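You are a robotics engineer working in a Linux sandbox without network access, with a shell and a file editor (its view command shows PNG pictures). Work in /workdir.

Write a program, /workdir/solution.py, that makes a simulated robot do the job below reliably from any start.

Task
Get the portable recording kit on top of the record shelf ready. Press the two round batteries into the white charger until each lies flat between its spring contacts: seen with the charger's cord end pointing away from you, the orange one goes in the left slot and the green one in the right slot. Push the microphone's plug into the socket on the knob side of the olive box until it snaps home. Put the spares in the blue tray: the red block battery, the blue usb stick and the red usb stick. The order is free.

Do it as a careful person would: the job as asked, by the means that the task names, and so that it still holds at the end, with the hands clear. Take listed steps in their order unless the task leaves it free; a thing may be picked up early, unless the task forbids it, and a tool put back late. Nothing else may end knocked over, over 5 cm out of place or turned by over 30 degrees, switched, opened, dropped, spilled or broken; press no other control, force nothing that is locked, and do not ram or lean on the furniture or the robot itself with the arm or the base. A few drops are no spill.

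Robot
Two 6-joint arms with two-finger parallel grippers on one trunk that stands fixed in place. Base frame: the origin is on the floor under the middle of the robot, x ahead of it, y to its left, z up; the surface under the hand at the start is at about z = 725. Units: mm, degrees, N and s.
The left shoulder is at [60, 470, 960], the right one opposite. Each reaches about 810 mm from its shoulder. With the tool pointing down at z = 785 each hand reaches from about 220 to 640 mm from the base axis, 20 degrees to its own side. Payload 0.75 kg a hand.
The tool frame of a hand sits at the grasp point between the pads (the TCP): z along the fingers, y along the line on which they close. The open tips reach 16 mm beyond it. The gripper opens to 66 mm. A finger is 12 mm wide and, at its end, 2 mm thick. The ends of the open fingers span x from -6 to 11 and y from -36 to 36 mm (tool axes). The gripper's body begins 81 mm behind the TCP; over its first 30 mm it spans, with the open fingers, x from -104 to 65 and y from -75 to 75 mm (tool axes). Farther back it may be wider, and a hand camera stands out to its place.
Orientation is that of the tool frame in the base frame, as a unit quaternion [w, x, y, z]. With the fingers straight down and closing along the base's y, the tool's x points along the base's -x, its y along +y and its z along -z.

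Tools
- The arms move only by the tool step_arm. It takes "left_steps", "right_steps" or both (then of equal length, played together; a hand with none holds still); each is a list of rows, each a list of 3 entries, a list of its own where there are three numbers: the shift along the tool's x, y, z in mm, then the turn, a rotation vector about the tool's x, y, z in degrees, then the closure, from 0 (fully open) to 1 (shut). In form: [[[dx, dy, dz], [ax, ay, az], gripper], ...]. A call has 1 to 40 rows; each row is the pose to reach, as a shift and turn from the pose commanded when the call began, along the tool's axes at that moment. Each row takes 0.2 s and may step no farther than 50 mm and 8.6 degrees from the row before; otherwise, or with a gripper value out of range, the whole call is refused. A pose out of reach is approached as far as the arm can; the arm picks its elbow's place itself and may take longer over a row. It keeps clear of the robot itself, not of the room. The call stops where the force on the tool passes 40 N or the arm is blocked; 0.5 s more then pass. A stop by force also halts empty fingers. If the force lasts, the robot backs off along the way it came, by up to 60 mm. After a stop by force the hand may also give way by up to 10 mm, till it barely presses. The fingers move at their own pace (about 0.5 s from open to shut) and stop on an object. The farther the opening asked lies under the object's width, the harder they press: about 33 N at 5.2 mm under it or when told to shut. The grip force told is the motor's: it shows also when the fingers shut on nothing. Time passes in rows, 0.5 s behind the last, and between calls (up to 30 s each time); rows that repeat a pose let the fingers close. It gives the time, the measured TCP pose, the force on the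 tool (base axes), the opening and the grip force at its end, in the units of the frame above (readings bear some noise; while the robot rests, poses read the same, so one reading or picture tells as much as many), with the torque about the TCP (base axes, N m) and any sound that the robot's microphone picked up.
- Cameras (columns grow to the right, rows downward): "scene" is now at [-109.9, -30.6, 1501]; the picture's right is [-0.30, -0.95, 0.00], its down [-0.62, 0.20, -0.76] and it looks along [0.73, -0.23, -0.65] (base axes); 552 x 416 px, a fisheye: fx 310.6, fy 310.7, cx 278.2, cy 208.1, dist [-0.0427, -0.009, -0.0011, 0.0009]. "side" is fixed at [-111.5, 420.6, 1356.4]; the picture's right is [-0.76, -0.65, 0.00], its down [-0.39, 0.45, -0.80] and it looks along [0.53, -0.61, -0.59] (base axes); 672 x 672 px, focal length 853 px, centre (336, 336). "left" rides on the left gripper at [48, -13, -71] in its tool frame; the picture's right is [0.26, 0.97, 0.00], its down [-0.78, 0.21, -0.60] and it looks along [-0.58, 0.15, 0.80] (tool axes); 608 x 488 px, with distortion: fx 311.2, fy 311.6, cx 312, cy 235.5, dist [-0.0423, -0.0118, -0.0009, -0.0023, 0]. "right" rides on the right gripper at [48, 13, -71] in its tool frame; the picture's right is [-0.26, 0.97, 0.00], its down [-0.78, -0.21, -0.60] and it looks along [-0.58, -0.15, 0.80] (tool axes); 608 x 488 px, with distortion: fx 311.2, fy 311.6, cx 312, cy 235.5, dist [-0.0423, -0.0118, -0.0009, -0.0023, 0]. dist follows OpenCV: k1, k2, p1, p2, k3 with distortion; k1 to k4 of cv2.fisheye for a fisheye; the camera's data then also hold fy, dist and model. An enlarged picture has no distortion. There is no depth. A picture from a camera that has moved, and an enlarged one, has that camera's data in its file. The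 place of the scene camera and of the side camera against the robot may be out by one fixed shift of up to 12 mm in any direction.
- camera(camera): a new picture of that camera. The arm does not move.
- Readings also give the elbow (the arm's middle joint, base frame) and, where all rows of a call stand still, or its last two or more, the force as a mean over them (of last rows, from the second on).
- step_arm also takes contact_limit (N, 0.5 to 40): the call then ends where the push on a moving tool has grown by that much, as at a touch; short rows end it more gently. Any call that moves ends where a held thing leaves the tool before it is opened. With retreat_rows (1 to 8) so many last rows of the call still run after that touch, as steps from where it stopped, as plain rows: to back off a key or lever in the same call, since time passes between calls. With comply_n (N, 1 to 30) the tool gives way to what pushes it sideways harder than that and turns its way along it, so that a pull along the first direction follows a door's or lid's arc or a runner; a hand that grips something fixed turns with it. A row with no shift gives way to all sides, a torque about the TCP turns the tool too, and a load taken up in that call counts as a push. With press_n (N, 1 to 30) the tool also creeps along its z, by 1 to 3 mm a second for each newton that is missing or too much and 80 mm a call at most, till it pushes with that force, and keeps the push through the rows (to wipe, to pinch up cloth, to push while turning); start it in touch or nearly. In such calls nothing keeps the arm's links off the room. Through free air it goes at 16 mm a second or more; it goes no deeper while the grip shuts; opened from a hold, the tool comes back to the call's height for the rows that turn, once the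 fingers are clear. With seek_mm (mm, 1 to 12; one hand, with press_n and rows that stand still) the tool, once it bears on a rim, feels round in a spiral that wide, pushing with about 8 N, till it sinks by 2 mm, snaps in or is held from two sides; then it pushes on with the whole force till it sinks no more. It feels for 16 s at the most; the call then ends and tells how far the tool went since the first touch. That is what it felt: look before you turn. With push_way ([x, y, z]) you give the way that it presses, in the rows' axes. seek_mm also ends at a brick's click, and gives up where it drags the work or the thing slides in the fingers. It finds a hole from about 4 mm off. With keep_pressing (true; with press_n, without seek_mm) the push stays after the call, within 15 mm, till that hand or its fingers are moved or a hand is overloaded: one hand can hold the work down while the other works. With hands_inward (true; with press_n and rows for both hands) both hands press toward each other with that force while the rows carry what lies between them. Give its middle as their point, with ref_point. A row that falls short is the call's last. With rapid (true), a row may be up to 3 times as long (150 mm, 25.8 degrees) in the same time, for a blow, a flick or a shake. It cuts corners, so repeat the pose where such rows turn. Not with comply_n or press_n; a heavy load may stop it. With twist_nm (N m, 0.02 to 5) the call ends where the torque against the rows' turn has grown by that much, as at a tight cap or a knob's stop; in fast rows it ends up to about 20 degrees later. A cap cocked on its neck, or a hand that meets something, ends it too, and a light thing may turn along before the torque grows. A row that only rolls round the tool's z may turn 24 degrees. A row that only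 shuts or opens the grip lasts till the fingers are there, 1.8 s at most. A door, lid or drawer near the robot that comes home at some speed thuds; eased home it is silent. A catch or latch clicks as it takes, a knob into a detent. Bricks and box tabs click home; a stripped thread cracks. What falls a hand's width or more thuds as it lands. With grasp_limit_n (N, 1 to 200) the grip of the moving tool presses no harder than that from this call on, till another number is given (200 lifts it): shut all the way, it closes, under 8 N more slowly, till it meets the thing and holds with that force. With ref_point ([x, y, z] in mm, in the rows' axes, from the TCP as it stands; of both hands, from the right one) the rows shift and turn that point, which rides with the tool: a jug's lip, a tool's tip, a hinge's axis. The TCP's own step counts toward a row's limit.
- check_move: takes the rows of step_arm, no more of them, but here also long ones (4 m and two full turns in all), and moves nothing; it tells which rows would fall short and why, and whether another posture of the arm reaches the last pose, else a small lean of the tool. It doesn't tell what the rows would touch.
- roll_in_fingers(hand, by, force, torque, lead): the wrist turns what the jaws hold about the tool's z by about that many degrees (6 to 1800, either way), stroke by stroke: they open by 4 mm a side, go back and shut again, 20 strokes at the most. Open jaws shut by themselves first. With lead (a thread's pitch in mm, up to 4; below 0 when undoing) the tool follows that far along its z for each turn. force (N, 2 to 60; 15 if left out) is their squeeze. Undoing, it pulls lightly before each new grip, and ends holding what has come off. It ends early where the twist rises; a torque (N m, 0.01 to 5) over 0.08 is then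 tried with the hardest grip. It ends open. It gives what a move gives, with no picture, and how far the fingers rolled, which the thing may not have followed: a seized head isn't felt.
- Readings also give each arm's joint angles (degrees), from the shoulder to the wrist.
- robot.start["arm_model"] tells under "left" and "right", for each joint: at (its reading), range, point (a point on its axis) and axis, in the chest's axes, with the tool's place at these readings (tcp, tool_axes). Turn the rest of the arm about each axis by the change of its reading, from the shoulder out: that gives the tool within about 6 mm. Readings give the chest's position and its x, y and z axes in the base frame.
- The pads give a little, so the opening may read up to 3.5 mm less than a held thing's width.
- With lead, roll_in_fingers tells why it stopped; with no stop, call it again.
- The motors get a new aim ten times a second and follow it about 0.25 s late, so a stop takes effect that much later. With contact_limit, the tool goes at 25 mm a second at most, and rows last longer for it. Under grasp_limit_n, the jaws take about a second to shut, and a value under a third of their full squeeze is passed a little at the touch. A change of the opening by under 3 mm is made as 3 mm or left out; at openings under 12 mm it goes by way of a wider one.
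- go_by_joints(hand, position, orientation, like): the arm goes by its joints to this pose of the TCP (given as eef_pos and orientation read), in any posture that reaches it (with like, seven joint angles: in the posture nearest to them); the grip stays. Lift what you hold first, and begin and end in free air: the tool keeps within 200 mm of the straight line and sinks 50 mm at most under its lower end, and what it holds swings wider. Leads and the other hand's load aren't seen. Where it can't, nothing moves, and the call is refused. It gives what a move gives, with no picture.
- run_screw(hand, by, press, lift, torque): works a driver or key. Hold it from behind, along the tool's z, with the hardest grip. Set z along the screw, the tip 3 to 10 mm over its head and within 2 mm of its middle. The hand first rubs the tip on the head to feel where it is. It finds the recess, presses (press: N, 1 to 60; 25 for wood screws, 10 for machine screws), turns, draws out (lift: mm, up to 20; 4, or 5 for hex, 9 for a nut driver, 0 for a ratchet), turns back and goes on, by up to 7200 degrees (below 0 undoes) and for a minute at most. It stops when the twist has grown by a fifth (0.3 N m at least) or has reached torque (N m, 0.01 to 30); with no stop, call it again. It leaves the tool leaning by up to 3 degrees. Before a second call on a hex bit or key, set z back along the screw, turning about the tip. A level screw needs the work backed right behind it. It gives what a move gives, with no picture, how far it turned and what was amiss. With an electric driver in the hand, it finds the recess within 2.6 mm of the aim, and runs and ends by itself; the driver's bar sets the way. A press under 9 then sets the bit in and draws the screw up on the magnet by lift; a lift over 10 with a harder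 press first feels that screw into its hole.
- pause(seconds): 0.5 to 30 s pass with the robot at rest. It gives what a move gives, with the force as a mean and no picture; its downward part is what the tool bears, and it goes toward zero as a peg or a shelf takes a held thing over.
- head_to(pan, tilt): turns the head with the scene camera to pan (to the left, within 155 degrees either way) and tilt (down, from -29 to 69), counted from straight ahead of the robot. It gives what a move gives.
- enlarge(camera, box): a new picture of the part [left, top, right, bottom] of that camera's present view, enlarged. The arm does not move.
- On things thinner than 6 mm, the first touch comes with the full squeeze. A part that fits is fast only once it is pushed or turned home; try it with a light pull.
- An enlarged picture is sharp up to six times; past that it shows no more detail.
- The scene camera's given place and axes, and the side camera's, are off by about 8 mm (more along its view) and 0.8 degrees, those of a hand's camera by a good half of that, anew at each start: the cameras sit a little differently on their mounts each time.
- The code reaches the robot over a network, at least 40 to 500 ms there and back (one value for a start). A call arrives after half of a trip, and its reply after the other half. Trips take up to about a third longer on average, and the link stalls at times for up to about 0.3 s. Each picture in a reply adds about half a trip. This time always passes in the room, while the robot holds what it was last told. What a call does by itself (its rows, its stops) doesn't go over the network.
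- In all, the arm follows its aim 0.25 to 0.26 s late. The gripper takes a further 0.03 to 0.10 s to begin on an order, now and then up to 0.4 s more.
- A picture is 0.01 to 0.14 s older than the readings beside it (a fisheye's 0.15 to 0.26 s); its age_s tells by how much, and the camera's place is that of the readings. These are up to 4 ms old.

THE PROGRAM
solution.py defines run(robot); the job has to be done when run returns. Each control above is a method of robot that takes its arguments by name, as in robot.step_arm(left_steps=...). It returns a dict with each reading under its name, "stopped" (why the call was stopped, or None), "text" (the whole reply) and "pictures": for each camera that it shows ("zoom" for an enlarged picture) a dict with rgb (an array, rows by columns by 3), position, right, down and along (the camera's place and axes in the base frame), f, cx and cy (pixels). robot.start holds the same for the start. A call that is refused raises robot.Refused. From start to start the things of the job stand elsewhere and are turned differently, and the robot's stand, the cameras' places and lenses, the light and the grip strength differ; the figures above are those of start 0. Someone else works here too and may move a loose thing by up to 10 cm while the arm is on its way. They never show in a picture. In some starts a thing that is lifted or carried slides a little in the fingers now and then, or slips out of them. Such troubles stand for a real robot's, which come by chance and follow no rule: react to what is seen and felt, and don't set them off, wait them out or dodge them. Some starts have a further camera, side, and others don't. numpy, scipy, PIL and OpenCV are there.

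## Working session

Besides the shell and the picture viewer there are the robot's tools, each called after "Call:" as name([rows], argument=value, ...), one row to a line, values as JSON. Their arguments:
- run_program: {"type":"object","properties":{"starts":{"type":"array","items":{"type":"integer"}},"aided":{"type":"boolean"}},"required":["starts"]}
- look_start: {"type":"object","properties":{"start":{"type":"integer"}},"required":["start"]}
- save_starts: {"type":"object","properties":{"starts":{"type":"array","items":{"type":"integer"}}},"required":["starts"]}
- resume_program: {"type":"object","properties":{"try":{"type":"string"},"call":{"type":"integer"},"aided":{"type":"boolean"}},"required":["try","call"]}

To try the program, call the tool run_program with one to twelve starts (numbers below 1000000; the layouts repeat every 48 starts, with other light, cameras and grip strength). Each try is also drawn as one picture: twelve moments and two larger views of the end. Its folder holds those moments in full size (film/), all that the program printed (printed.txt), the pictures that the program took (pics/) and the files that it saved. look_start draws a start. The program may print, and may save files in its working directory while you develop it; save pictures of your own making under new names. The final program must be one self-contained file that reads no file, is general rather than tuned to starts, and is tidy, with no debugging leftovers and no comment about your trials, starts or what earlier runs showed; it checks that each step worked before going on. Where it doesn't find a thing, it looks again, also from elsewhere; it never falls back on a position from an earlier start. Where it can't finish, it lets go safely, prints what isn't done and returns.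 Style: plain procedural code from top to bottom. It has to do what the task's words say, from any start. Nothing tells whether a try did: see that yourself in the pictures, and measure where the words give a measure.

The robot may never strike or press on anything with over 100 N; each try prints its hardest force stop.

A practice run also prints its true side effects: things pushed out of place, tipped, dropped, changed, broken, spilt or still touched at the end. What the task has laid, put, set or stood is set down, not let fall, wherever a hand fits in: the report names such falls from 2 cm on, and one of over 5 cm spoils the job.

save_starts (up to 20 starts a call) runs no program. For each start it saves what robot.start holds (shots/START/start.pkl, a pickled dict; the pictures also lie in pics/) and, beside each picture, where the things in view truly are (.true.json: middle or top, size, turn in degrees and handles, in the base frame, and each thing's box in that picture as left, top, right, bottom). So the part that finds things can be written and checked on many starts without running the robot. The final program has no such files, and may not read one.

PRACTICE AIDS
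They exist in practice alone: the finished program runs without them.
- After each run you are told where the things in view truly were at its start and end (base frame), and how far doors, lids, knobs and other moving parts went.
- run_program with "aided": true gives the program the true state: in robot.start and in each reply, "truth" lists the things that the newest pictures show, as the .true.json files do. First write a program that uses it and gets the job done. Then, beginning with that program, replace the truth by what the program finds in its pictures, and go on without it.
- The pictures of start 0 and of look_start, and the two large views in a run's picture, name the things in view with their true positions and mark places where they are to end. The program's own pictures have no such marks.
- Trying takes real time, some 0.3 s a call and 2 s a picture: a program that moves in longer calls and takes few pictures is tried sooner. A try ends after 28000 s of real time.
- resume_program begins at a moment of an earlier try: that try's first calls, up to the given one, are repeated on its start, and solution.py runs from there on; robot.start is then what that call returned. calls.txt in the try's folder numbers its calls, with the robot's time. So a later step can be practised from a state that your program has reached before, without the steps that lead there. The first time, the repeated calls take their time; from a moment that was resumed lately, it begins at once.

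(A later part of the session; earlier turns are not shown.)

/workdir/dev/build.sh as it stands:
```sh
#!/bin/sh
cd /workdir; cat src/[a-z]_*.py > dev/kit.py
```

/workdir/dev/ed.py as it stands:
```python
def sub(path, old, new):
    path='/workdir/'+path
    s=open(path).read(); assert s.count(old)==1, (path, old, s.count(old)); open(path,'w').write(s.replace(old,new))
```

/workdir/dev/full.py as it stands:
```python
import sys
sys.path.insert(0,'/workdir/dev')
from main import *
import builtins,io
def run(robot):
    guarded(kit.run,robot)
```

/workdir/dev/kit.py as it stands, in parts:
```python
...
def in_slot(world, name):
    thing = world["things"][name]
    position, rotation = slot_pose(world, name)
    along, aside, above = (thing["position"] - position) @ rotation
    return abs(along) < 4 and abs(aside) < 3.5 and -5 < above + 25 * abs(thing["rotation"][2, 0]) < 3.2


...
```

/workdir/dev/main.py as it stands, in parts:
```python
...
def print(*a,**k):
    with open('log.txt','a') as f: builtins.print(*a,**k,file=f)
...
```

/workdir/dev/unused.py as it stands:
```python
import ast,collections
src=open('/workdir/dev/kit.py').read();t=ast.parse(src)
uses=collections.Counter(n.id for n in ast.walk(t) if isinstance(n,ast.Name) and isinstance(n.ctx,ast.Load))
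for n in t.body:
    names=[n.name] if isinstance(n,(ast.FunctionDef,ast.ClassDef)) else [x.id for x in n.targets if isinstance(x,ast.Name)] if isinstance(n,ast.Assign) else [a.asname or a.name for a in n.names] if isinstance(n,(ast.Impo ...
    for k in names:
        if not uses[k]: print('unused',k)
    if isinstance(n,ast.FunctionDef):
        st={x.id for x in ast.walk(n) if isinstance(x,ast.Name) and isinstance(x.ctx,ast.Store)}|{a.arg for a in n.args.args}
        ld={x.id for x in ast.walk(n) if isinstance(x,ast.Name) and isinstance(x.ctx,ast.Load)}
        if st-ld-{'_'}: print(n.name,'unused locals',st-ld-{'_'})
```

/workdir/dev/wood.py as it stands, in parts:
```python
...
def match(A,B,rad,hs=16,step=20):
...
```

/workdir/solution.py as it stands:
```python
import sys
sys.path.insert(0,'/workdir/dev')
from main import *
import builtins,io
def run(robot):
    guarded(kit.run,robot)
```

Call:
run_program(starts=[145,146,147,148,149,150,151,152,153,154], aided=true)

```text
start 145: the program ran to its end; ended at 592 s after 264 calls; force stops 1, the hardest at 40 N; side effects: none; picture: runs/065_start145/film.png
truly, at the start (base frame, mm): rechargeable battery middle [314.0, -167.0, 732.0], turned -94.0 degrees; first charger slot top [449.0, -57.0, 743.0], turned 90.0 degrees; rechargeable battery middle [294.0, -70.0, 732.0], turned -148.0 degrees; second charger slot top [411.0, -57.0, 743.0], turned 90.0 degrees; usb stick middle [351.0, 140.0, 729.0], turned 90.0 degrees; blue battery tray middle [482.0, 204.0, 732.0], turned 107.0 degrees; usb stick middle [571.0, 70.0, 729.0], turned 90.0 degrees; block battery middle [338.0, 101.0, 749.0], turned 97.0 degrees; microphone plug middle [358.0, -200.0, 731.0], turned 90.0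 degrees; interface input socket middle [457.0, -164.0, 748.0], turned -90.0 degrees; interface gain knob middle [449.0, -200.0, 748.0], turned to 135.0 degrees (shut 0.0, open 270.0); battery charger middle [430.0, -50.0, 739.0], turned 180.0 degrees; interface volume knob middle [449.0, -280.0, 753.0], turned to 135.0 degrees (shut 0.0, open 270.0); olive audio interface middle [520.0, -230.0, 751.0], turned -90.0 degrees; microphone cord middle [419.0, -322.0, 742.0]; charger mains cord middle [542.0, -115.0, 729.0]
truly, at the end (base frame, mm): rechargeable battery middle [449.0, -61.0, 750.0], turned 90.0 degrees; first charger slot top [449.0, -60.0, 743.0], turned 90.0 degrees; rechargeable battery middle [410.0, -59.0, 750.0], turned 90.0 degrees; second charger slot top [411.0, -60.0, 743.0], turned 90.0 degrees; usb stick middle [471.0, 236.0, 733.0], turned -73.0 degrees; blue battery tray middle [482.0, 204.0, 732.0], turned 107.0 degrees; usb stick middle [492.0, 167.0, 733.0], turned 107.0 degrees; block battery middle [493.0, 206.0, 753.0], turned 140.0 degrees; microphone plug middle [438.0, -161.0, 748.0], turned -87.0 degrees; interface input socket middle [458.0, -160.0, 748.0], turned -87.0 degrees; microphone cord middle [402.0, -328.0, 740.0]; headphones middle [450.0, 410.0, 762.0], turned 90.0 degrees; interface volume knob middle [455.0, -277.0, 752.0], turned to 135.0 degrees (shut 0.0, open 270.0); interface gain knob middle [451.0, -197.0, 748.0], turned to 135.0 degrees (shut 0.0, open 270.0); microphone middle [521.0, -465.0, 744.0], turned 87.0 degrees; olive audio interface middle [524.0, -223.0, 751.0], turned -87.0 degrees
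truly, parts that move: interface gain knob turns from 0 (shut) to 270 (open) degrees: 135 at the start, 135 to 135 on the way, 135 at the end; interface volume knob turns from 0 (shut) to 270 (open) degrees: 135 at the start, 135 to 135 on the way, 135 at the end
264 The recording kit is ready.

start 146: the program ran to its end; ended at 591 s after 273 calls; force stops 1, the hardest at 40 N; side effects: none; picture: runs/065_start146/film.png
truly, at the start (base frame, mm): rechargeable battery middle [314.0, -147.0, 732.0], turned 136.0 degrees; first charger slot top [449.0, -57.0, 743.0], turned 90.0 degrees; rechargeable battery middle [395.0, 58.0, 732.0], turned 19.0 degrees; second charger slot top [411.0, -57.0, 743.0], turned 90.0 degrees; usb stick middle [351.0, 140.0, 729.0], turned 90.0 degrees; blue battery tray middle [524.0, 202.0, 732.0], turned 23.0 degrees; usb stick middle [571.0, 70.0, 729.0], turned 90.0 degrees; block battery middle [296.0, 74.0, 749.0], turned 158.0 degrees; microphone plug middle [358.0, -200.0, 731.0], turned 90.0 degrees; interface input socket middle [457.0, -164.0, 748.0], turned -90.0 degrees; interface gain knob middle [449.0, -200.0, 748.0], turned to 135.0 degrees (shut 0.0, open 270.0); battery charger middle [430.0, -50.0, 739.0], turned 180.0 degrees; interface volume knob middle [449.0, -280.0, 753.0], turned to 135.0 degrees (shut 0.0, open 270.0); olive audio interface middle [520.0, -230.0, 751.0], turned -90.0 degrees; microphone cord middle [419.0, -322.0, 742.0]; charger mains cord middle [542.0, -115.0, 729.0]
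truly, at the end (base frame, mm): rechargeable battery middle [448.0, -58.0, 750.0], turned -89.0 degrees; first charger slot top [448.0, -58.0, 743.0], turned 90.0 degrees; rechargeable battery middle [412.0, -58.0, 750.0], turned -89.0 degrees; second charger slot top [411.0, -58.0, 743.0], turned 90.0 degrees; usb stick middle [493.0, 186.0, 733.0], turned 23.0 degrees; blue battery tray middle [527.0, 200.0, 732.0], turned 23.0 degrees; usb stick middle [560.0, 216.0, 733.0], turned 24.0 degrees; block battery middle [520.0, 217.0, 753.0], turned 23.0 degrees; microphone plug middle [437.0, -163.0, 748.0], turned -87.0 degrees; interface input socket middle [456.0, -162.0, 748.0], turned -87.0 degrees; microphone cord middle [402.0, -328.0, 740.0]; headphones middle [450.0, 410.0, 762.0], turned 90.0 degrees; interface volume knob middle [454.0, -278.0, 752.0], turned to 135.0 degrees (shut 0.0, open 270.0); interface gain knob middle [450.0, -198.0, 748.0], turned to 135.0 degrees (shut 0.0, open 270.0); microphone middle [521.0, -465.0, 744.0], turned 87.0 degrees; olive audio interface middle [523.0, -224.0, 751.0], turned -87.0 degrees
truly, parts that move: interface gain knob turns from 0 (shut) to 270 (open) degrees: 135 at the start, 135 to 135 on the way, 135 at the end; interface volume knob turns from 0 (shut) to 270 (open) degrees: 135 at the start, 135 to 135 on the way, 135 at the end
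273 The recording kit is ready.

start 147: the program ran to its end; ended at 644 s after 274 calls; force stops 1, the hardest at 40 N; side effects: none; picture: runs/065_start147/film.png
truly, at the start (base frame, mm): rechargeable battery middle [372.0, 61.0, 732.0], turned 29.0 degrees; first charger slot top [449.0, -57.0, 743.0], turned 90.0 degrees; rechargeable battery middle [275.0, -75.0, 732.0], turned 92.0 degrees; second charger slot top [411.0, -57.0, 743.0], turned 90.0 degrees; usb stick middle [351.0, 140.0, 729.0], turned 90.0 degrees; blue battery tray middle [504.0, 199.0, 732.0], turned 36.0 degrees; usb stick middle [571.0, 70.0, 729.0], turned 90.0 degrees; block battery middle [294.0, 121.0, 749.0], turned -39.0 degrees; microphone plug middle [358.0, -200.0, 731.0], turned 90.0 degrees; interface input socket middle [457.0, -164.0, 748.0], turned -90.0 degrees; interface gain knob middle [449.0, -200.0, 748.0], turned to 135.0 degrees (shut 0.0, open 270.0); battery charger middle [430.0, -50.0, 739.0], turned 180.0 degrees; olive audio interface middle [520.0, -230.0, 751.0], turned -90.0 degrees; interface volume knob middle [449.0, -280.0, 753.0], turned to 135.0 degrees (shut 0.0, open 270.0); charger mains cord middle [542.0, -115.0, 729.0]; microphone cord middle [419.0, -322.0, 742.0]
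truly, at the end (base frame, mm): rechargeable battery middle [441.0, -61.0, 750.0], turned -88.0 degrees; first charger slot top [443.0, -60.0, 743.0], turned 92.0 degrees; rechargeable battery middle [406.0, -60.0, 750.0], turned -88.0 degrees; second charger slot top [405.0, -61.0, 743.0], turned 92.0 degrees; usb stick middle [477.0, 178.0, 733.0], turned 35.0 degrees; blue battery tray middle [508.0, 197.0, 732.0], turned 36.0 degrees; usb stick middle [534.0, 214.0, 733.0], turned 36.0 degrees; block battery middle [514.0, 184.0, 753.0], turned 141.0 degrees; microphone plug middle [438.0, -161.0, 748.0], turned -87.0 degrees; interface input socket middle [458.0, -160.0, 748.0], turned -87.0 degrees; microphone cord middle [401.0, -328.0, 740.0]; headphones middle [450.0, 410.0, 762.0], turned 90.0 degrees; interface volume knob middle [455.0, -276.0, 752.0], turned to 135.0 degrees (shut 0.0, open 270.0); interface gain knob middle [451.0, -196.0, 748.0], turned to 135.0 degrees (shut 0.0, open 270.0); microphone middle [521.0, -465.0, 744.0], turned 87.0 degrees; olive audio interface middle [524.0, -223.0, 751.0], turned -87.0 degrees
truly, parts that move: interface gain knob turns from 0 (shut) to 270 (open) degrees: 135 at the start, 135 to 135 on the way, 135 at the end; interface volume knob turns from 0 (shut) to 270 (open) degrees: 135 at the start, 135 to 135 on the way, 135 at the end
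272 the orange battery has been moved
274 The recording kit is ready.

start 148: the program ran to its end; ended at 608 s after 281 calls; force stops 1, the hardest at 40 N; side effects: none; picture: runs/065_start148/film.png
truly, at the start (base frame, mm): rechargeable battery middle [347.0, -101.0, 732.0], turned 9.0 degrees; first charger slot top [449.0, -57.0, 743.0], turned 90.0 degrees; rechargeable battery middle [374.0, 49.0, 732.0], turned 41.0 degrees; second charger slot top [411.0, -57.0, 743.0], turned 90.0 degrees; usb stick middle [351.0, 140.0, 729.0], turned 90.0 degrees; blue battery tray middle [486.0, 194.0, 732.0], turned 95.0 degrees; usb stick middle [571.0, 70.0, 729.0], turned 90.0 degrees; block battery middle [427.0, 57.0, 749.0], turned -21.0 degrees; microphone plug middle [358.0, -200.0, 731.0], turned 90.0 degrees; interface input socket middle [457.0, -164.0, 748.0], turned -90.0 degrees; battery charger middle [430.0, -50.0, 739.0], turned 180.0 degrees; interface gain knob middle [449.0, -200.0, 748.0], turned to 135.0 degrees (shut 0.0, open 270.0); interface volume knob middle [449.0, -280.0, 753.0], turned to 135.0 degrees (shut 0.0, open 270.0); microphone cord middle [419.0, -322.0, 742.0]; olive audio interface middle [520.0, -230.0, 751.0], turned -90.0 degrees; charger mains cord middle [542.0, -115.0, 729.0]
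truly, at the end (base frame, mm): rechargeable battery middle [448.0, -60.0, 750.0], turned -90.0 degrees; first charger slot top [449.0, -59.0, 743.0], turned 90.0 degrees; rechargeable battery middle [411.0, -59.0, 750.0], turned -90.0 degrees; second charger slot top [411.0, -59.0, 743.0], turned 90.0 degrees; usb stick middle [485.0, 228.0, 733.0], turned -85.0 degrees; blue battery tray middle [489.0, 192.0, 732.0], turned 95.0 degrees; usb stick middle [491.0, 157.0, 733.0], turned 95.0 degrees; block battery middle [501.0, 194.0, 753.0], turned -40.0 degrees; microphone plug middle [440.0, -163.0, 748.0], turned -87.0 degrees; interface input socket middle [459.0, -162.0, 748.0], turned -87.0 degrees; microphone cord middle [403.0, -328.0, 740.0]; headphones middle [450.0, 410.0, 762.0], turned 90.0 degrees; interface volume knob middle [457.0, -278.0, 752.0], turned to 135.0 degrees (shut 0.0, open 270.0); interface gain knob middle [453.0, -198.0, 748.0], turned to 135.0 degrees (shut 0.0, open 270.0); microphone middle [521.0, -465.0, 744.0], turned 87.0 degrees; olive audio interface middle [526.0, -224.0, 751.0], turned -87.0 degrees
truly, parts that move: interface gain knob turns from 0 (shut) to 270 (open) degrees: 135 at the start, 135 to 135 on the way, 135 at the end; interface volume knob turns from 0 (shut) to 270 (open) degrees: 135 at the start, 135 to 135 on the way, 135 at the end
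107 the green battery is not where it was
281 The recording kit is ready.

start 149: the program ran to its end; ended at 553 s after 265 calls; force stops 1, the hardest at 40 N; side effects: none; picture: runs/065_start149/film.png
truly, at the start (base frame, mm): rechargeable battery middle [343.0, -133.0, 732.0], turned 93.0 degrees; first charger slot top [449.0, -107.0, 743.0], turned 90.0 degrees; rechargeable battery middle [290.0, -16.0, 732.0], turned -9.0 degrees; second charger slot top [411.0, -107.0, 743.0], turned 90.0 degrees; usb stick middle [351.0, 90.0, 729.0], turned 90.0 degrees; blue battery tray middle [501.0, 123.0, 732.0], turned 177.0 degrees; usb stick middle [571.0, 20.0, 729.0], turned 90.0 degrees; block battery middle [328.0, 33.0, 749.0], turned -12.0 degrees; microphone plug middle [358.0, -250.0, 731.0], turned 90.0 degrees; interface input socket middle [457.0, -214.0, 748.0], turned -90.0 degrees; battery charger middle [430.0, -100.0, 739.0], turned 180.0 degrees; interface gain knob middle [449.0, -250.0, 748.0], turned to 135.0 degrees (shut 0.0, open 270.0); interface volume knob middle [449.0, -330.0, 753.0], turned to 135.0 degrees (shut 0.0, open 270.0); headphones middle [450.0, 360.0, 762.0], turned 90.0 degrees; olive audio interface middle [520.0, -280.0, 751.0], turned -90.0 degrees; microphone cord middle [419.0, -372.0, 742.0]
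truly, at the end (base frame, mm): rechargeable battery middle [448.0, -109.0, 750.0], turned -89.0 degrees; first charger slot top [448.0, -109.0, 743.0], turned 90.0 degrees; rechargeable battery middle [412.0, -109.0, 750.0], turned -90.0 degrees; second charger slot top [410.0, -109.0, 743.0], turned 90.0 degrees; usb stick middle [537.0, 119.0, 733.0], turned 177.0 degrees; blue battery tray middle [501.0, 123.0, 732.0], turned 177.0 degrees; usb stick middle [465.0, 119.0, 733.0], turned 1.0 degrees; block battery middle [507.0, 135.0, 753.0], turned 87.0 degrees; microphone plug middle [438.0, -211.0, 748.0], turned -87.0 degrees; interface input socket middle [458.0, -210.0, 748.0], turned -87.0 degrees; microphone cord middle [402.0, -378.0, 740.0]; interface volume knob middle [456.0, -326.0, 752.0], turned to 135.0 degrees (shut 0.0, open 270.0); headphones middle [450.0, 360.0, 762.0], turned 90.0 degrees; interface gain knob middle [452.0, -247.0, 748.0], turned to 135.0 degrees (shut 0.0, open 270.0); olive audio interface middle [525.0, -272.0, 751.0], turned -87.0 degrees; microphone middle [521.0, -515.0, 744.0], turned 87.0 degrees
truly, parts that move: interface gain knob turns from 0 (shut) to 270 (open) degrees: 135 at the start, 135 to 135 on the way, 135 at the end; interface volume knob turns from 0 (shut) to 270 (open) degrees: 135 at the start, 135 to 135 on the way, 135 at the end
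265 The recording kit is ready.

start 150: the program ran to its end; ended at 547 s after 272 calls; force stops 1, the hardest at 40 N; side effects: none; picture: runs/065_start150/film.png
truly, at the start (base frame, mm): rechargeable battery middle [285.0, 9.0, 732.0], turned 108.0 degrees; first charger slot top [449.0, -7.0, 743.0], turned 90.0 degrees; rechargeable battery middle [336.0, 44.0, 732.0], turned -68.0 degrees; second charger slot top [411.0, -7.0, 743.0], turned 90.0 degrees; usb stick middle [351.0, 190.0, 729.0], turned 90.0 degrees; blue battery tray middle [521.0, 251.0, 732.0], turned 31.0 degrees; usb stick middle [571.0, 120.0, 729.0], turned 90.0 degrees; block battery middle [383.0, 234.0, 749.0], turned 164.0 degrees; microphone plug middle [358.0, -150.0, 731.0], turned 90.0 degrees; interface input socket middle [457.0, -114.0, 748.0], turned -90.0 degrees; battery charger middle [430.0, 0.0, 739.0], turned 180.0 degrees; interface gain knob middle [449.0, -150.0, 748.0], turned to 135.0 degrees (shut 0.0, open 270.0); headphones middle [450.0, 460.0, 762.0], turned 90.0 degrees; interface volume knob middle [449.0, -230.0, 753.0], turned to 135.0 degrees (shut 0.0, open 270.0); microphone cord middle [419.0, -272.0, 742.0]; olive audio interface middle [520.0, -180.0, 751.0], turned -90.0 degrees
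truly, at the end (base frame, mm): rechargeable battery middle [446.0, -13.0, 750.0], turned 90.0 degrees; first charger slot top [448.0, -11.0, 743.0], turned 90.0 degrees; rechargeable battery middle [410.0, -11.0, 750.0], turned 92.0 degrees; second charger slot top [410.0, -11.0, 743.0], turned 90.0 degrees; usb stick middle [481.0, 147.0, 733.0], turned 35.0 degrees; blue battery tray middle [513.0, 167.0, 732.0], turned 35.0 degrees; usb stick middle [538.0, 184.0, 733.0], turned 35.0 degrees; block battery middle [515.0, 152.0, 753.0], turned 110.0 degrees; microphone plug middle [440.0, -112.0, 748.0], turned -87.0 degrees; interface input socket middle [459.0, -111.0, 748.0], turned -87.0 degrees; microphone cord middle [402.0, -279.0, 740.0]; headphones middle [450.0, 460.0, 762.0], turned 90.0 degrees; interface volume knob middle [457.0, -227.0, 752.0], turned to 135.0 degrees (shut 0.0, open 270.0); microphone middle [521.0, -415.0, 744.0], turned 87.0 degrees; interface gain knob middle [453.0, -147.0, 748.0], turned to 135.0 degrees (shut 0.0, open 270.0); olive audio interface middle [526.0, -173.0, 751.0], turned -87.0 degrees
truly, parts that move: interface gain knob turns from 0 (shut) to 270 (open) degrees: 135 at the start, 135 to 135 on the way, 135 at the end; interface volume knob turns from 0 (shut) to 270 (open) degrees: 135 at the start, 135 to 135 on the way, 135 at the end
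272 The recording kit is ready.

start 151: the program ran to its end; ended at 643 s after 304 calls; force stops 1, the hardest at 40 N; side effects: none; picture: runs/065_start151/film.png
truly, at the start (base frame, mm): rechargeable battery middle [280.0, -41.0, 732.0], turned -177.0 degrees; first charger slot top [449.0, -57.0, 743.0], turned 90.0 degrees; rechargeable battery middle [272.0, 12.0, 732.0], turned -166.0 degrees; second charger slot top [411.0, -57.0, 743.0], turned 90.0 degrees; usb stick middle [351.0, 140.0, 729.0], turned 90.0 degrees; blue battery tray middle [494.0, 191.0, 732.0], turned 13.0 degrees; usb stick middle [571.0, 70.0, 729.0], turned 90.0 degrees; block battery middle [360.0, -28.0, 749.0], turned -14.0 degrees; microphone plug middle [358.0, -200.0, 731.0], turned 90.0 degrees; interface input socket middle [457.0, -164.0, 748.0], turned -90.0 degrees; battery charger middle [430.0, -50.0, 739.0], turned -180.0 degrees; interface gain knob middle [449.0, -200.0, 748.0], turned to 135.0 degrees (shut 0.0, open 270.0); interface volume knob middle [449.0, -280.0, 753.0], turned to 135.0 degrees (shut 0.0, open 270.0); microphone cord middle [419.0, -322.0, 742.0]; olive audio interface middle [520.0, -230.0, 751.0], turned -90.0 degrees; charger mains plug middle [594.0, -50.0, 736.0], turned 90.0 degrees
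truly, at the end (base frame, mm): rechargeable battery middle [449.0, -63.0, 750.0], turned 90.0 degrees; first charger slot top [449.0, -62.0, 743.0], turned 90.0 degrees; rechargeable battery middle [413.0, -61.0, 750.0], turned 90.0 degrees; second charger slot top [412.0, -62.0, 743.0], turned 90.0 degrees; usb stick middle [532.0, 199.0, 733.0], turned 14.0 degrees; blue battery tray middle [497.0, 190.0, 732.0], turned 13.0 degrees; usb stick middle [462.0, 182.0, 733.0], turned -2.0 degrees; block battery middle [498.0, 184.0, 753.0], turned -168.0 degrees; microphone plug middle [437.0, -163.0, 748.0], turned -87.0 degrees; interface input socket middle [457.0, -162.0, 748.0], turned -87.0 degrees; microphone cord middle [402.0, -328.0, 740.0]; headphones middle [450.0, 410.0, 762.0], turned 90.0 degrees; interface volume knob middle [456.0, -278.0, 752.0], turned to 135.0 degrees (shut 0.0, open 270.0); interface gain knob middle [451.0, -199.0, 748.0], turned to 135.0 degrees (shut 0.0, open 270.0); microphone middle [521.0, -465.0, 744.0], turned 87.0 degrees; olive audio interface middle [524.0, -224.0, 751.0], turned -87.0 degrees
truly, parts that move: interface gain knob turns from 0 (shut) to 270 (open) degrees: 135 at the start, 135 to 135 on the way, 135 at the end; interface volume knob turns from 0 (shut) to 270 (open) degrees: 135 at the start, 135 to 135 on the way, 135 at the end
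304 The recording kit is ready.

start 152: the program ran to its end; ended at 556 s after 253 calls; force stops 1, the hardest at 40 N; side effects: none; picture: runs/065_start152/film.png
truly, at the start (base frame, mm): rechargeable battery middle [262.0, -183.0, 732.0], turned 102.0 degrees; first charger slot top [449.0, -107.0, 743.0], turned 90.0 degrees; rechargeable battery middle [348.0, -192.0, 732.0], turned 92.0 degrees; second charger slot top [411.0, -107.0, 743.0], turned 90.0 degrees; usb stick middle [351.0, 90.0, 729.0], turned 90.0 degrees; blue battery tray middle [497.0, 164.0, 732.0], turned -75.0 degrees; usb stick middle [571.0, 20.0, 729.0], turned 90.0 degrees; block battery middle [357.0, 150.0, 749.0], turned 78.0 degrees; microphone plug middle [358.0, -250.0, 731.0], turned 90.0 degrees; interface input socket middle [457.0, -214.0, 748.0], turned -90.0 degrees; interface gain knob middle [449.0, -250.0, 748.0], turned to 135.0 degrees (shut 0.0, open 270.0); interface volume knob middle [449.0, -330.0, 753.0], turned to 135.0 degrees (shut 0.0, open 270.0); olive audio interface middle [520.0, -280.0, 751.0], turned -90.0 degrees; battery charger middle [430.0, -100.0, 739.0], turned -180.0 degrees; microphone cord middle [419.0, -372.0, 742.0]; charger mains cord middle [542.0, -165.0, 729.0]
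truly, at the end (base frame, mm): rechargeable battery middle [448.0, -111.0, 750.0], turned 89.0 degrees; first charger slot top [448.0, -110.0, 743.0], turned 89.0 degrees; rechargeable battery middle [412.0, -110.0, 750.0], turned 89.0 degrees; second charger slot top [411.0, -110.0, 743.0], turned 89.0 degrees; usb stick middle [488.0, 199.0, 733.0], turned 104.0 degrees; blue battery tray middle [498.0, 164.0, 732.0], turned -75.0 degrees; usb stick middle [507.0, 135.0, 733.0], turned 109.0 degrees; block battery middle [508.0, 166.0, 753.0], turned -166.0 degrees; microphone plug middle [438.0, -210.0, 748.0], turned -87.0 degrees; interface input socket middle [458.0, -209.0, 748.0], turned -87.0 degrees; microphone cord middle [402.0, -377.0, 740.0]; headphones middle [450.0, 360.0, 762.0], turned 90.0 degrees; interface volume knob middle [456.0, -325.0, 752.0], turned to 135.0 degrees (shut 0.0, open 270.0); interface gain knob middle [452.0, -245.0, 748.0], turned to 135.0 degrees (shut 0.0, open 270.0); olive audio interface middle [525.0, -271.0, 751.0], turned -87.0 degrees; microphone middle [521.0, -515.0, 744.0], turned 87.0 degrees
truly, parts that move: interface gain knob turns from 0 (shut) to 270 (open) degrees: 135 at the start, 135 to 135 on the way, 135 at the end; interface volume knob turns from 0 (shut) to 270 (open) degrees: 135 at the start, 135 to 135 on the way, 135 at the end
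253 The recording kit is ready.

start 153: the program ran to its end; ended at 557 s after 262 calls; force stops 1, the hardest at 40 N; side effects: none; picture: runs/065_start153/film.png
truly, at the start (base frame, mm): rechargeable battery middle [283.0, -62.0, 732.0], turned 3.0 degrees; first charger slot top [449.0, -107.0, 743.0], turned 90.0 degrees; rechargeable battery middle [269.0, -140.0, 732.0], turned -87.0 degrees; second charger slot top [411.0, -107.0, 743.0], turned 90.0 degrees; usb stick middle [351.0, 90.0, 729.0], turned 90.0 degrees; blue battery tray middle [491.0, 99.0, 732.0], turned -174.0 degrees; usb stick middle [571.0, 20.0, 729.0], turned 90.0 degrees; block battery middle [303.0, 8.0, 749.0], turned 173.0 degrees; microphone plug middle [358.0, -250.0, 731.0], turned 90.0 degrees; interface input socket middle [457.0, -214.0, 748.0], turned -90.0 degrees; battery charger middle [430.0, -100.0, 739.0], turned 180.0 degrees; interface gain knob middle [449.0, -250.0, 748.0], turned to 135.0 degrees (shut 0.0, open 270.0); olive audio interface middle [520.0, -280.0, 751.0], turned -90.0 degrees; headphones middle [450.0, 360.0, 762.0], turned 90.0 degrees; charger mains plug middle [594.0, -100.0, 736.0], turned 90.0 degrees; microphone cord middle [419.0, -372.0, 742.0]
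truly, at the end (base frame, mm): rechargeable battery middle [450.0, -109.0, 750.0], turned -89.0 degrees; first charger slot top [449.0, -108.0, 743.0], turned 91.0 degrees; rechargeable battery middle [412.0, -109.0, 750.0], turned 92.0 degrees; second charger slot top [411.0, -109.0, 743.0], turned 91.0 degrees; usb stick middle [529.0, 104.0, 733.0], turned 7.0 degrees; blue battery tray middle [492.0, 98.0, 732.0], turned -174.0 degrees; usb stick middle [463.0, 97.0, 733.0], turned 7.0 degrees; block battery middle [498.0, 102.0, 753.0], turned 81.0 degrees; microphone plug middle [438.0, -213.0, 748.0], turned -87.0 degrees; interface input socket middle [458.0, -211.0, 748.0], turned -87.0 degrees; microphone cord middle [402.0, -378.0, 740.0]; headphones middle [450.0, 360.0, 762.0], turned 90.0 degrees; interface volume knob middle [456.0, -328.0, 752.0], turned to 135.0 degrees (shut 0.0, open 270.0); interface gain knob middle [452.0, -248.0, 748.0], turned to 135.0 degrees (shut 0.0, open 270.0); olive audio interface middle [524.0, -274.0, 751.0], turned -87.0 degrees; microphone middle [521.0, -515.0, 744.0], turned 87.0 degrees
truly, parts that move: interface gain knob turns from 0 (shut) to 270 (open) degrees: 135 at the start, 135 to 135 on the way, 135 at the end; interface volume knob turns from 0 (shut) to 270 (open) degrees: 135 at the start, 135 to 135 on the way, 135 at the end
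262 The recording kit is ready.

start 154: the program ran to its end; ended at 667 s after 279 calls; force stops 1, the hardest at 40 N; side effects: none; picture: runs/065_start154/film.png
truly, at the start (base frame, mm): rechargeable battery middle [395.0, -60.0, 732.0], turned 19.0 degrees; first charger slot top [499.0, -57.0, 743.0], turned 90.0 degrees; rechargeable battery middle [353.0, -114.0, 732.0], turned -23.0 degrees; second charger slot top [461.0, -57.0, 743.0], turned 90.0 degrees; usb stick middle [401.0, 140.0, 729.0], turned 90.0 degrees; blue battery tray middle [541.0, 188.0, 732.0], turned -4.0 degrees; usb stick middle [621.0, 70.0, 729.0], turned 90.0 degrees; block battery middle [401.0, 65.0, 749.0], turned 177.0 degrees; microphone plug middle [408.0, -200.0, 731.0], turned 90.0 degrees; interface input socket middle [507.0, -164.0, 748.0], turned -90.0 degrees; battery charger middle [480.0, -50.0, 739.0], turned -180.0 degrees; interface gain knob middle [499.0, -200.0, 748.0], turned to 135.0 degrees (shut 0.0, open 270.0); interface volume knob middle [499.0, -280.0, 753.0], turned to 135.0 degrees (shut 0.0, open 270.0); microphone cord middle [469.0, -322.0, 742.0]; olive audio interface middle [570.0, -230.0, 751.0], turned -90.0 degrees; charger mains cord middle [592.0, -115.0, 729.0]
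truly, at the end (base frame, mm): rechargeable battery middle [499.0, -59.0, 750.0], turned 90.0 degrees; first charger slot top [499.0, -58.0, 743.0], turned 90.0 degrees; rechargeable battery middle [462.0, -57.0, 750.0], turned -90.0 degrees; second charger slot top [461.0, -57.0, 743.0], turned 90.0 degrees; usb stick middle [503.0, 195.0, 733.0], turned 177.0 degrees; blue battery tray middle [540.0, 191.0, 732.0], turned -4.0 degrees; usb stick middle [571.0, 188.0, 733.0], turned -2.0 degrees; block battery middle [542.0, 203.0, 753.0], turned -94.0 degrees; microphone plug middle [489.0, -163.0, 748.0], turned -87.0 degrees; interface input socket middle [509.0, -162.0, 748.0], turned -87.0 degrees; microphone cord middle [452.0, -329.0, 740.0]; headphones middle [500.0, 410.0, 762.0], turned 90.0 degrees; interface volume knob middle [507.0, -278.0, 752.0], turned to 135.0 degrees (shut 0.0, open 270.0); interface gain knob middle [503.0, -198.0, 748.0], turned to 135.0 degrees (shut 0.0, open 270.0); microphone middle [571.0, -465.0, 744.0], turned 87.0 degrees; olive audio interface middle [575.0, -224.0, 751.0], turned -87.0 degrees
truly, parts that move: interface gain knob turns from 0 (shut) to 270 (open) degrees: 135 at the start, 135 to 135 on the way, 135 at the end; interface volume knob turns from 0 (shut) to 270 (open) degrees: 135 at the start, 135 to 135 on the way, 135 at the end
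279 The recording kit is ready.
```

```bash
cd /workdir; for r in 065_start147 062_start113; do echo $r; tail -14 runs/$r/log.txt | cut -c1-170; done; cmp dev/full.py solution.py && echo harness
```

```text
065_start147
   261 see charger True 0.86 0.09 [425.55 -51.68 740.45] [ 1.55  2.32  1.45 -0.2 ]
   261 slot 0.84 [ 1.27 -1.25  2.08] 0.112 False [([441.0, -61.0, 750.0], 15), ([406.0, -60.0, 750.0], 0)]
   261 slot 0.91 [-0.84  1.31  0.  ] 0.0 True [([441.0, -61.0, 750.0], 15), ([406.0, -60.0, 750.0], 0)]
   267 see tray True 0.81 0.19 [506.27 199.96 732.95] [-1.73  2.96  0.95 -0.1 ]
   267 see red usb stick True 0.82 0.16 [533.22 216.5  733.95] [-0.78  2.5   0.95  0.01]
   267 see blue usb stick True 0.87 0.16 [476.81 180.27 733.95] [-0.19  2.27  0.95  0.52]
   267 see block battery True 0.81 0.16 [513.94 186.69 752.45] [-0.06  2.69 -0.55 -0.04]
267 t 620.0 BRING orange battery r c27 y90 l8 g28 
   272 see orange battery False 0.84 0.90 [443.25 -59.19 753.02] [ 2.25  1.81  3.02 -1.76]
   272 slot 0.81 [-2.02 -0.77 -3.78] 0.014 True [([441.0, -61.0, 750.0], 15), ([406.0, -60.0, 750.0], 0)]
272 !! the orange battery has been moved
274 !! The recording kit is ready.
t 643.5
calls 274 real 960
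062_start113
   263 see charger True 0.85 0.10 [434.74 -48.86 740.99] [4.74 5.14 1.99 0.28]
   263 slot 0.72 [ 1.44 -0.86  1.62] 0.077 False [([447.0, -62.0, 750.0], 1), ([410.0, -60.0, 750.0], 30)]
   263 slot 0.82 [-1.53 -1.    0.02] -0.0 True [([447.0, -62.0, 750.0], 1), ([410.0, -60.0, 750.0], 30)]
   269 see tray True 0.94 0.16 [481.39 107.12 733.49] [3.39 6.12 1.49 0.85]
   269 see red usb stick True 0.96 0.14 [472.82 140.92 734.49] [ 2.82  5.92  1.49 -0.28]
   269 see blue usb stick True 0.62 0.22 [491.35  70.22 734.49] [3.35 6.22 1.49 0.84]
   269 see block battery True 0.94 0.13 [481.85 104.03 752.99] [ 3.85  6.03 -0.01  0.29]
269 t 587.5 BRING orange battery r c29 y90 l8 g28 
   274 see orange battery False 0.72 0.83 [452.62 -57.01 753.11] [ 5.62  4.99  3.11 -0.21]
   274 slot 0.82 [-2.22  0.03 -4.97] -0.016 True [([447.0, -62.0, 750.0], 1), ([410.0, -60.0, 750.0], 30)]
274 !! the orange battery has been moved
276 !! The recording kit is ready.
t 610.0
calls 276 real 1003
harness
```

```bash
cd /workdir/runs; python3 - <<'EOF'
import glob,re,collections,ast,numpy as np
c=collections.Counter();flat=[]
for p in sorted(glob.glob('0[3-6]*/log.txt')):
    seen=set()
    for l in open(p):
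        m=re.match(r'\s+(\d+) slot ([\d.]+) \[([^]]*)\] (\S+) (True|False) (.*)',l)
        if not m: continue
        try: T=ast.literal_eval(m[6])
        except Exception: continue
        for cen,tilt in T:
            if cen[2]>740 and (k:=(tuple(cen),tilt)) not in seen: seen.add(k);c[cen[2]]+=1
        if all(cen[2] in(750,732) for cen,_ in T) and p>='055':
            a=np.array(m[3].split(),float);flat.append((a[2]+25*abs(float(m[4])),m[5],p[:12],m[1],m[2],a.round(1).tolist(),m[4]))
print(sorted(c.items()))
print(len(flat))
for f in sorted(flat)[-9:]+sorted(flat)[:5]: print(f)
EOF
```

```text
[(750.0, 314), (754.0, 1), (755.0, 8), (756.0, 13), (757.0, 4)]
280
(np.float64(2.455), 'True', '060_start100', '138', '0.91', [1.3, -0.5, 2.1], '-0.015')
(np.float64(2.465), 'True', '064_start122', '163', '0.52', [0.9, 0.6, 1.0], '0.059')
(np.float64(2.62), 'True', '055_start56/', '131', '0.89', [0.4, -0.4, 2.3], '0.014')
(np.float64(3.105), 'True', '063_start128', '201', '0.47', [-0.0, 2.5, 2.1], '-0.039')
(np.float64(3.16), 'True', '064_start136', '289', '0.80', [0.8, 0.9, 1.8], '-0.054')
(np.float64(3.545), 'False', '062_start113', '263', '0.72', [1.4, -0.9, 1.6], '0.077')
(np.float64(4.715), 'False', '065_start151', '264', '0.81', [1.5, -1.0, 2.5], '0.089')
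(np.float64(4.880000000000001), 'False', '065_start147', '261', '0.84', [1.3, -1.2, 2.1], '0.112')
(np.float64(4.905), 'False', '062_start116', '279', '0.91', [0.7, 0.3, 3.6], '0.053')
(np.float64(-4.569999999999999), 'True', '062_start113', '274', '0.82', [-2.2, 0.0, -5.0], '-0.016')
(np.float64(-3.4299999999999997), 'True', '065_start147', '272', '0.81', [-2.0, -0.8, -3.8], '0.014')
(np.float64(-1.165), 'True', '060_start104', '253', '0.74', [-2.0, 2.0, -2.1], '-0.039')
(np.float64(-0.6950000000000001), 'True', '065_start147', '106', '0.60', [1.2, 1.0, -1.4], '-0.027')
(np.float64(-0.03), 'True', '061_start109', '110', '0.74', [-0.1, -0.5, -0.0], '0.0')
```

```bash
cd /workdir/runs; python3 - <<'EOF'
import glob,re,ast,numpy as np
rows=[]
for p in sorted(glob.glob('0[3-6]*/log.txt')):
    if 'start122' in p and '063' in p: continue
    for l in open(p):
        m=re.match(r'\s+(\d+) slot ([\d.]+) \[([^]]*)\] (\S+) (True|False) (.*)',l)
        if not m: continue
        try: T=ast.literal_eval(m[6])
        except Exception: continue
        if any(cen[2]>751 for cen,_ in T):
            a=np.array(m[3].split(),float);rows.append((p[:12],m[1],m[2],a.round(1).tolist(),m[4],round(a[2]+25*abs(float(m[4])),1),m[5],[(c[2],t) for c,t in T]))
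for r in rows[:40]: print(*r)
EOF
grep -A22 "264 slot" 065_start151/log.txt | cut -c1-150 | grep -v "see .* usb\|see tray\|see block"
```

```text
048_start51/ 309 0.87 [0.4, 0.0, 0.0] -0.0 0.0 True [(755.0, 90), (750.0, 150)]
048_start51/ 478 0.94 [0.2, 0.4, 0.0] -0.0 0.0 True [(755.0, 90), (750.0, 150)]
048_start54/ 376 0.90 [0.5, -3.0, 3.8] -0.288 11.0 False [(750.0, 58), (757.0, 131)]
048_start54/ 382 0.93 [0.1, -3.0, 4.2] -0.279 11.2 False [(750.0, 58), (757.0, 131)]
048_start54/ 385 0.82 [0.8, -2.7, 4.1] -0.286 11.3 False [(750.0, 58), (757.0, 131)]
048_start54/ 416 0.90 [-3.9, -4.8, 7.3] -0.17 11.5 False [(750.0, 61), (756.0, 100)]
048_start54/ 422 0.96 [-2.5, -4.3, 4.6] -0.244 10.7 False [(750.0, 61), (756.0, 100)]
048_start54/ 427 0.69 [-0.1, 1.2, 0.0] -0.0 0.0 True [(750.0, 61), (756.0, 100)]
049_start51/ 99 0.84 [-12.7, -6.5, 4.5] -0.118 7.5 False [(756.0, 14), (732.0, 0)]
049_start51/ 102 0.81 [-14.9, -7.5, 3.9] -0.233 9.7 False [(756.0, 14), (732.0, 0)]
049_start54/ 151 0.90 [1.0, 9.8, 7.1] 0.017 7.5 False [(750.0, 0), (755.0, 90)]
049_start54/ 155 0.82 [-0.6, 10.1, 5.6] 0.004 5.7 False [(750.0, 0), (755.0, 90)]
049_start59/ 162 0.88 [-4.9, -1.8, 6.7] 0.069 8.4 False [(750.0, 1), (755.0, 11)]
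049_start59/ 165 0.83 [-2.0, -2.0, 10.8] 0.078 12.7 False [(750.0, 1), (755.0, 11)]
049_start59/ 182 0.94 [-6.9, 4.0, 6.6] 0.117 9.5 False [(750.0, 1), (755.0, 12)]
049_start59/ 185 0.84 [-5.4, 3.4, 8.6] 0.121 11.6 False [(750.0, 1), (755.0, 12)]
049_start59/ 202 0.95 [-7.2, 4.8, 6.0] 0.131 9.3 False [(750.0, 11), (755.0, 12)]
049_start59/ 205 0.84 [-5.6, 4.2, 8.7] 0.127 11.9 False [(750.0, 11), (755.0, 12)]
049_start59/ 223 0.95 [-7.6, 4.5, 6.3] 0.126 9.4 False [(750.0, 17), (755.0, 12)]
049_start59/ 226 0.84 [-5.7, 4.1, 8.8] 0.126 11.9 False [(750.0, 17), (755.0, 12)]
055_start59/ 147 0.87 [-4.4, -2.5, 7.1] 0.055 8.4 False [(750.0, 0), (755.0, 11)]
059_start39/ 116 0.85 [-0.3, 2.0, 4.6] -0.146 8.2 False [(754.0, 10), (732.0, 0)]
059_start39/ 122 0.81 [-0.6, 2.0, 4.3] -0.143 7.9 False [(754.0, 10), (732.0, 0)]
059_start39/ 125 0.82 [-1.1, 2.2, 3.3] -0.161 7.4 False [(754.0, 10), (732.0, 0)]
   264 slot 0.81 [ 1.5  -0.97  2.49] 0.089 False [([448.0, -61.0, 750.0], 0), ([412.0, -60.0, 750.0], 0)]
   264 slot 0.93 [-1.15  1.07  0.01] -0.0 True [([448.0, -61.0, 750.0], 0), ([412.0, -60.0, 750.0], 0)]
270 t 573.1 BRING orange battery r c23 y89 l8 g28 
   275 see orange battery False 0.81 0.88 [446.26 -61.76 755.9 ] [-1.74 -0.76  5.9  -1.51]
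   275 slot 0.79 [ 0.17 -0.73 -0.01] 0.0 True [([448.0, -61.0, 750.0], 0), ([412.0, -60.0, 750.0], 0)]
   282 seat_battery
   285 load 0.55 [ 7.07  0.17 14.7 ] moved [1.22 0.17 0.66] [-0.02  1.53 -0.09] err [-1.89 -0.26  2.53 -0.81] gap 12.8 tilt 99.2 
   285 see charger True 0.62 0.19 [427.78 -54.08 742.91] [-2.22 -1.08  3.91 -1.07]
   302 see charger True 0.82 0.11 [428.95 -55.62 742.91] [-1.05 -0.62  3.91 -0.82]
   302 slot 0.78 [0.27 0.01 0.67] 0.023 True [([449.0, -63.0, 750.0], 0), ([413.0, -61.0, 750.0], 0)]
304 !! The recording kit is ready.
t 642.9
calls 304 real 1036
```

```bash
cd /workdir/dev; python3 - <<'EOF'
from ed import sub
sub('src/g_act.py','''abs(thing["rotation"][2, 0]) < 3.2''','''abs(thing["rotation"][2, 0]) < 5.5''')
EOF
sh build.sh; cd ..; python3 dev/unused.py; awk 'length>120' dev/kit.py; cp dev/kit.py solution.py; cp dev/kit.py final_v2.py; python3 -c "import ast;ast.parse(open('solution.py').read())"; grep -n -E "open\(|pickle|truth|import " solution.py; wc -l solution.py
```

```text
unused run
7:from itertools import islice, product
9:import cv2
10:import numpy as np
11:from scipy.spatial.transform import Rotation
1822 solution.py
```

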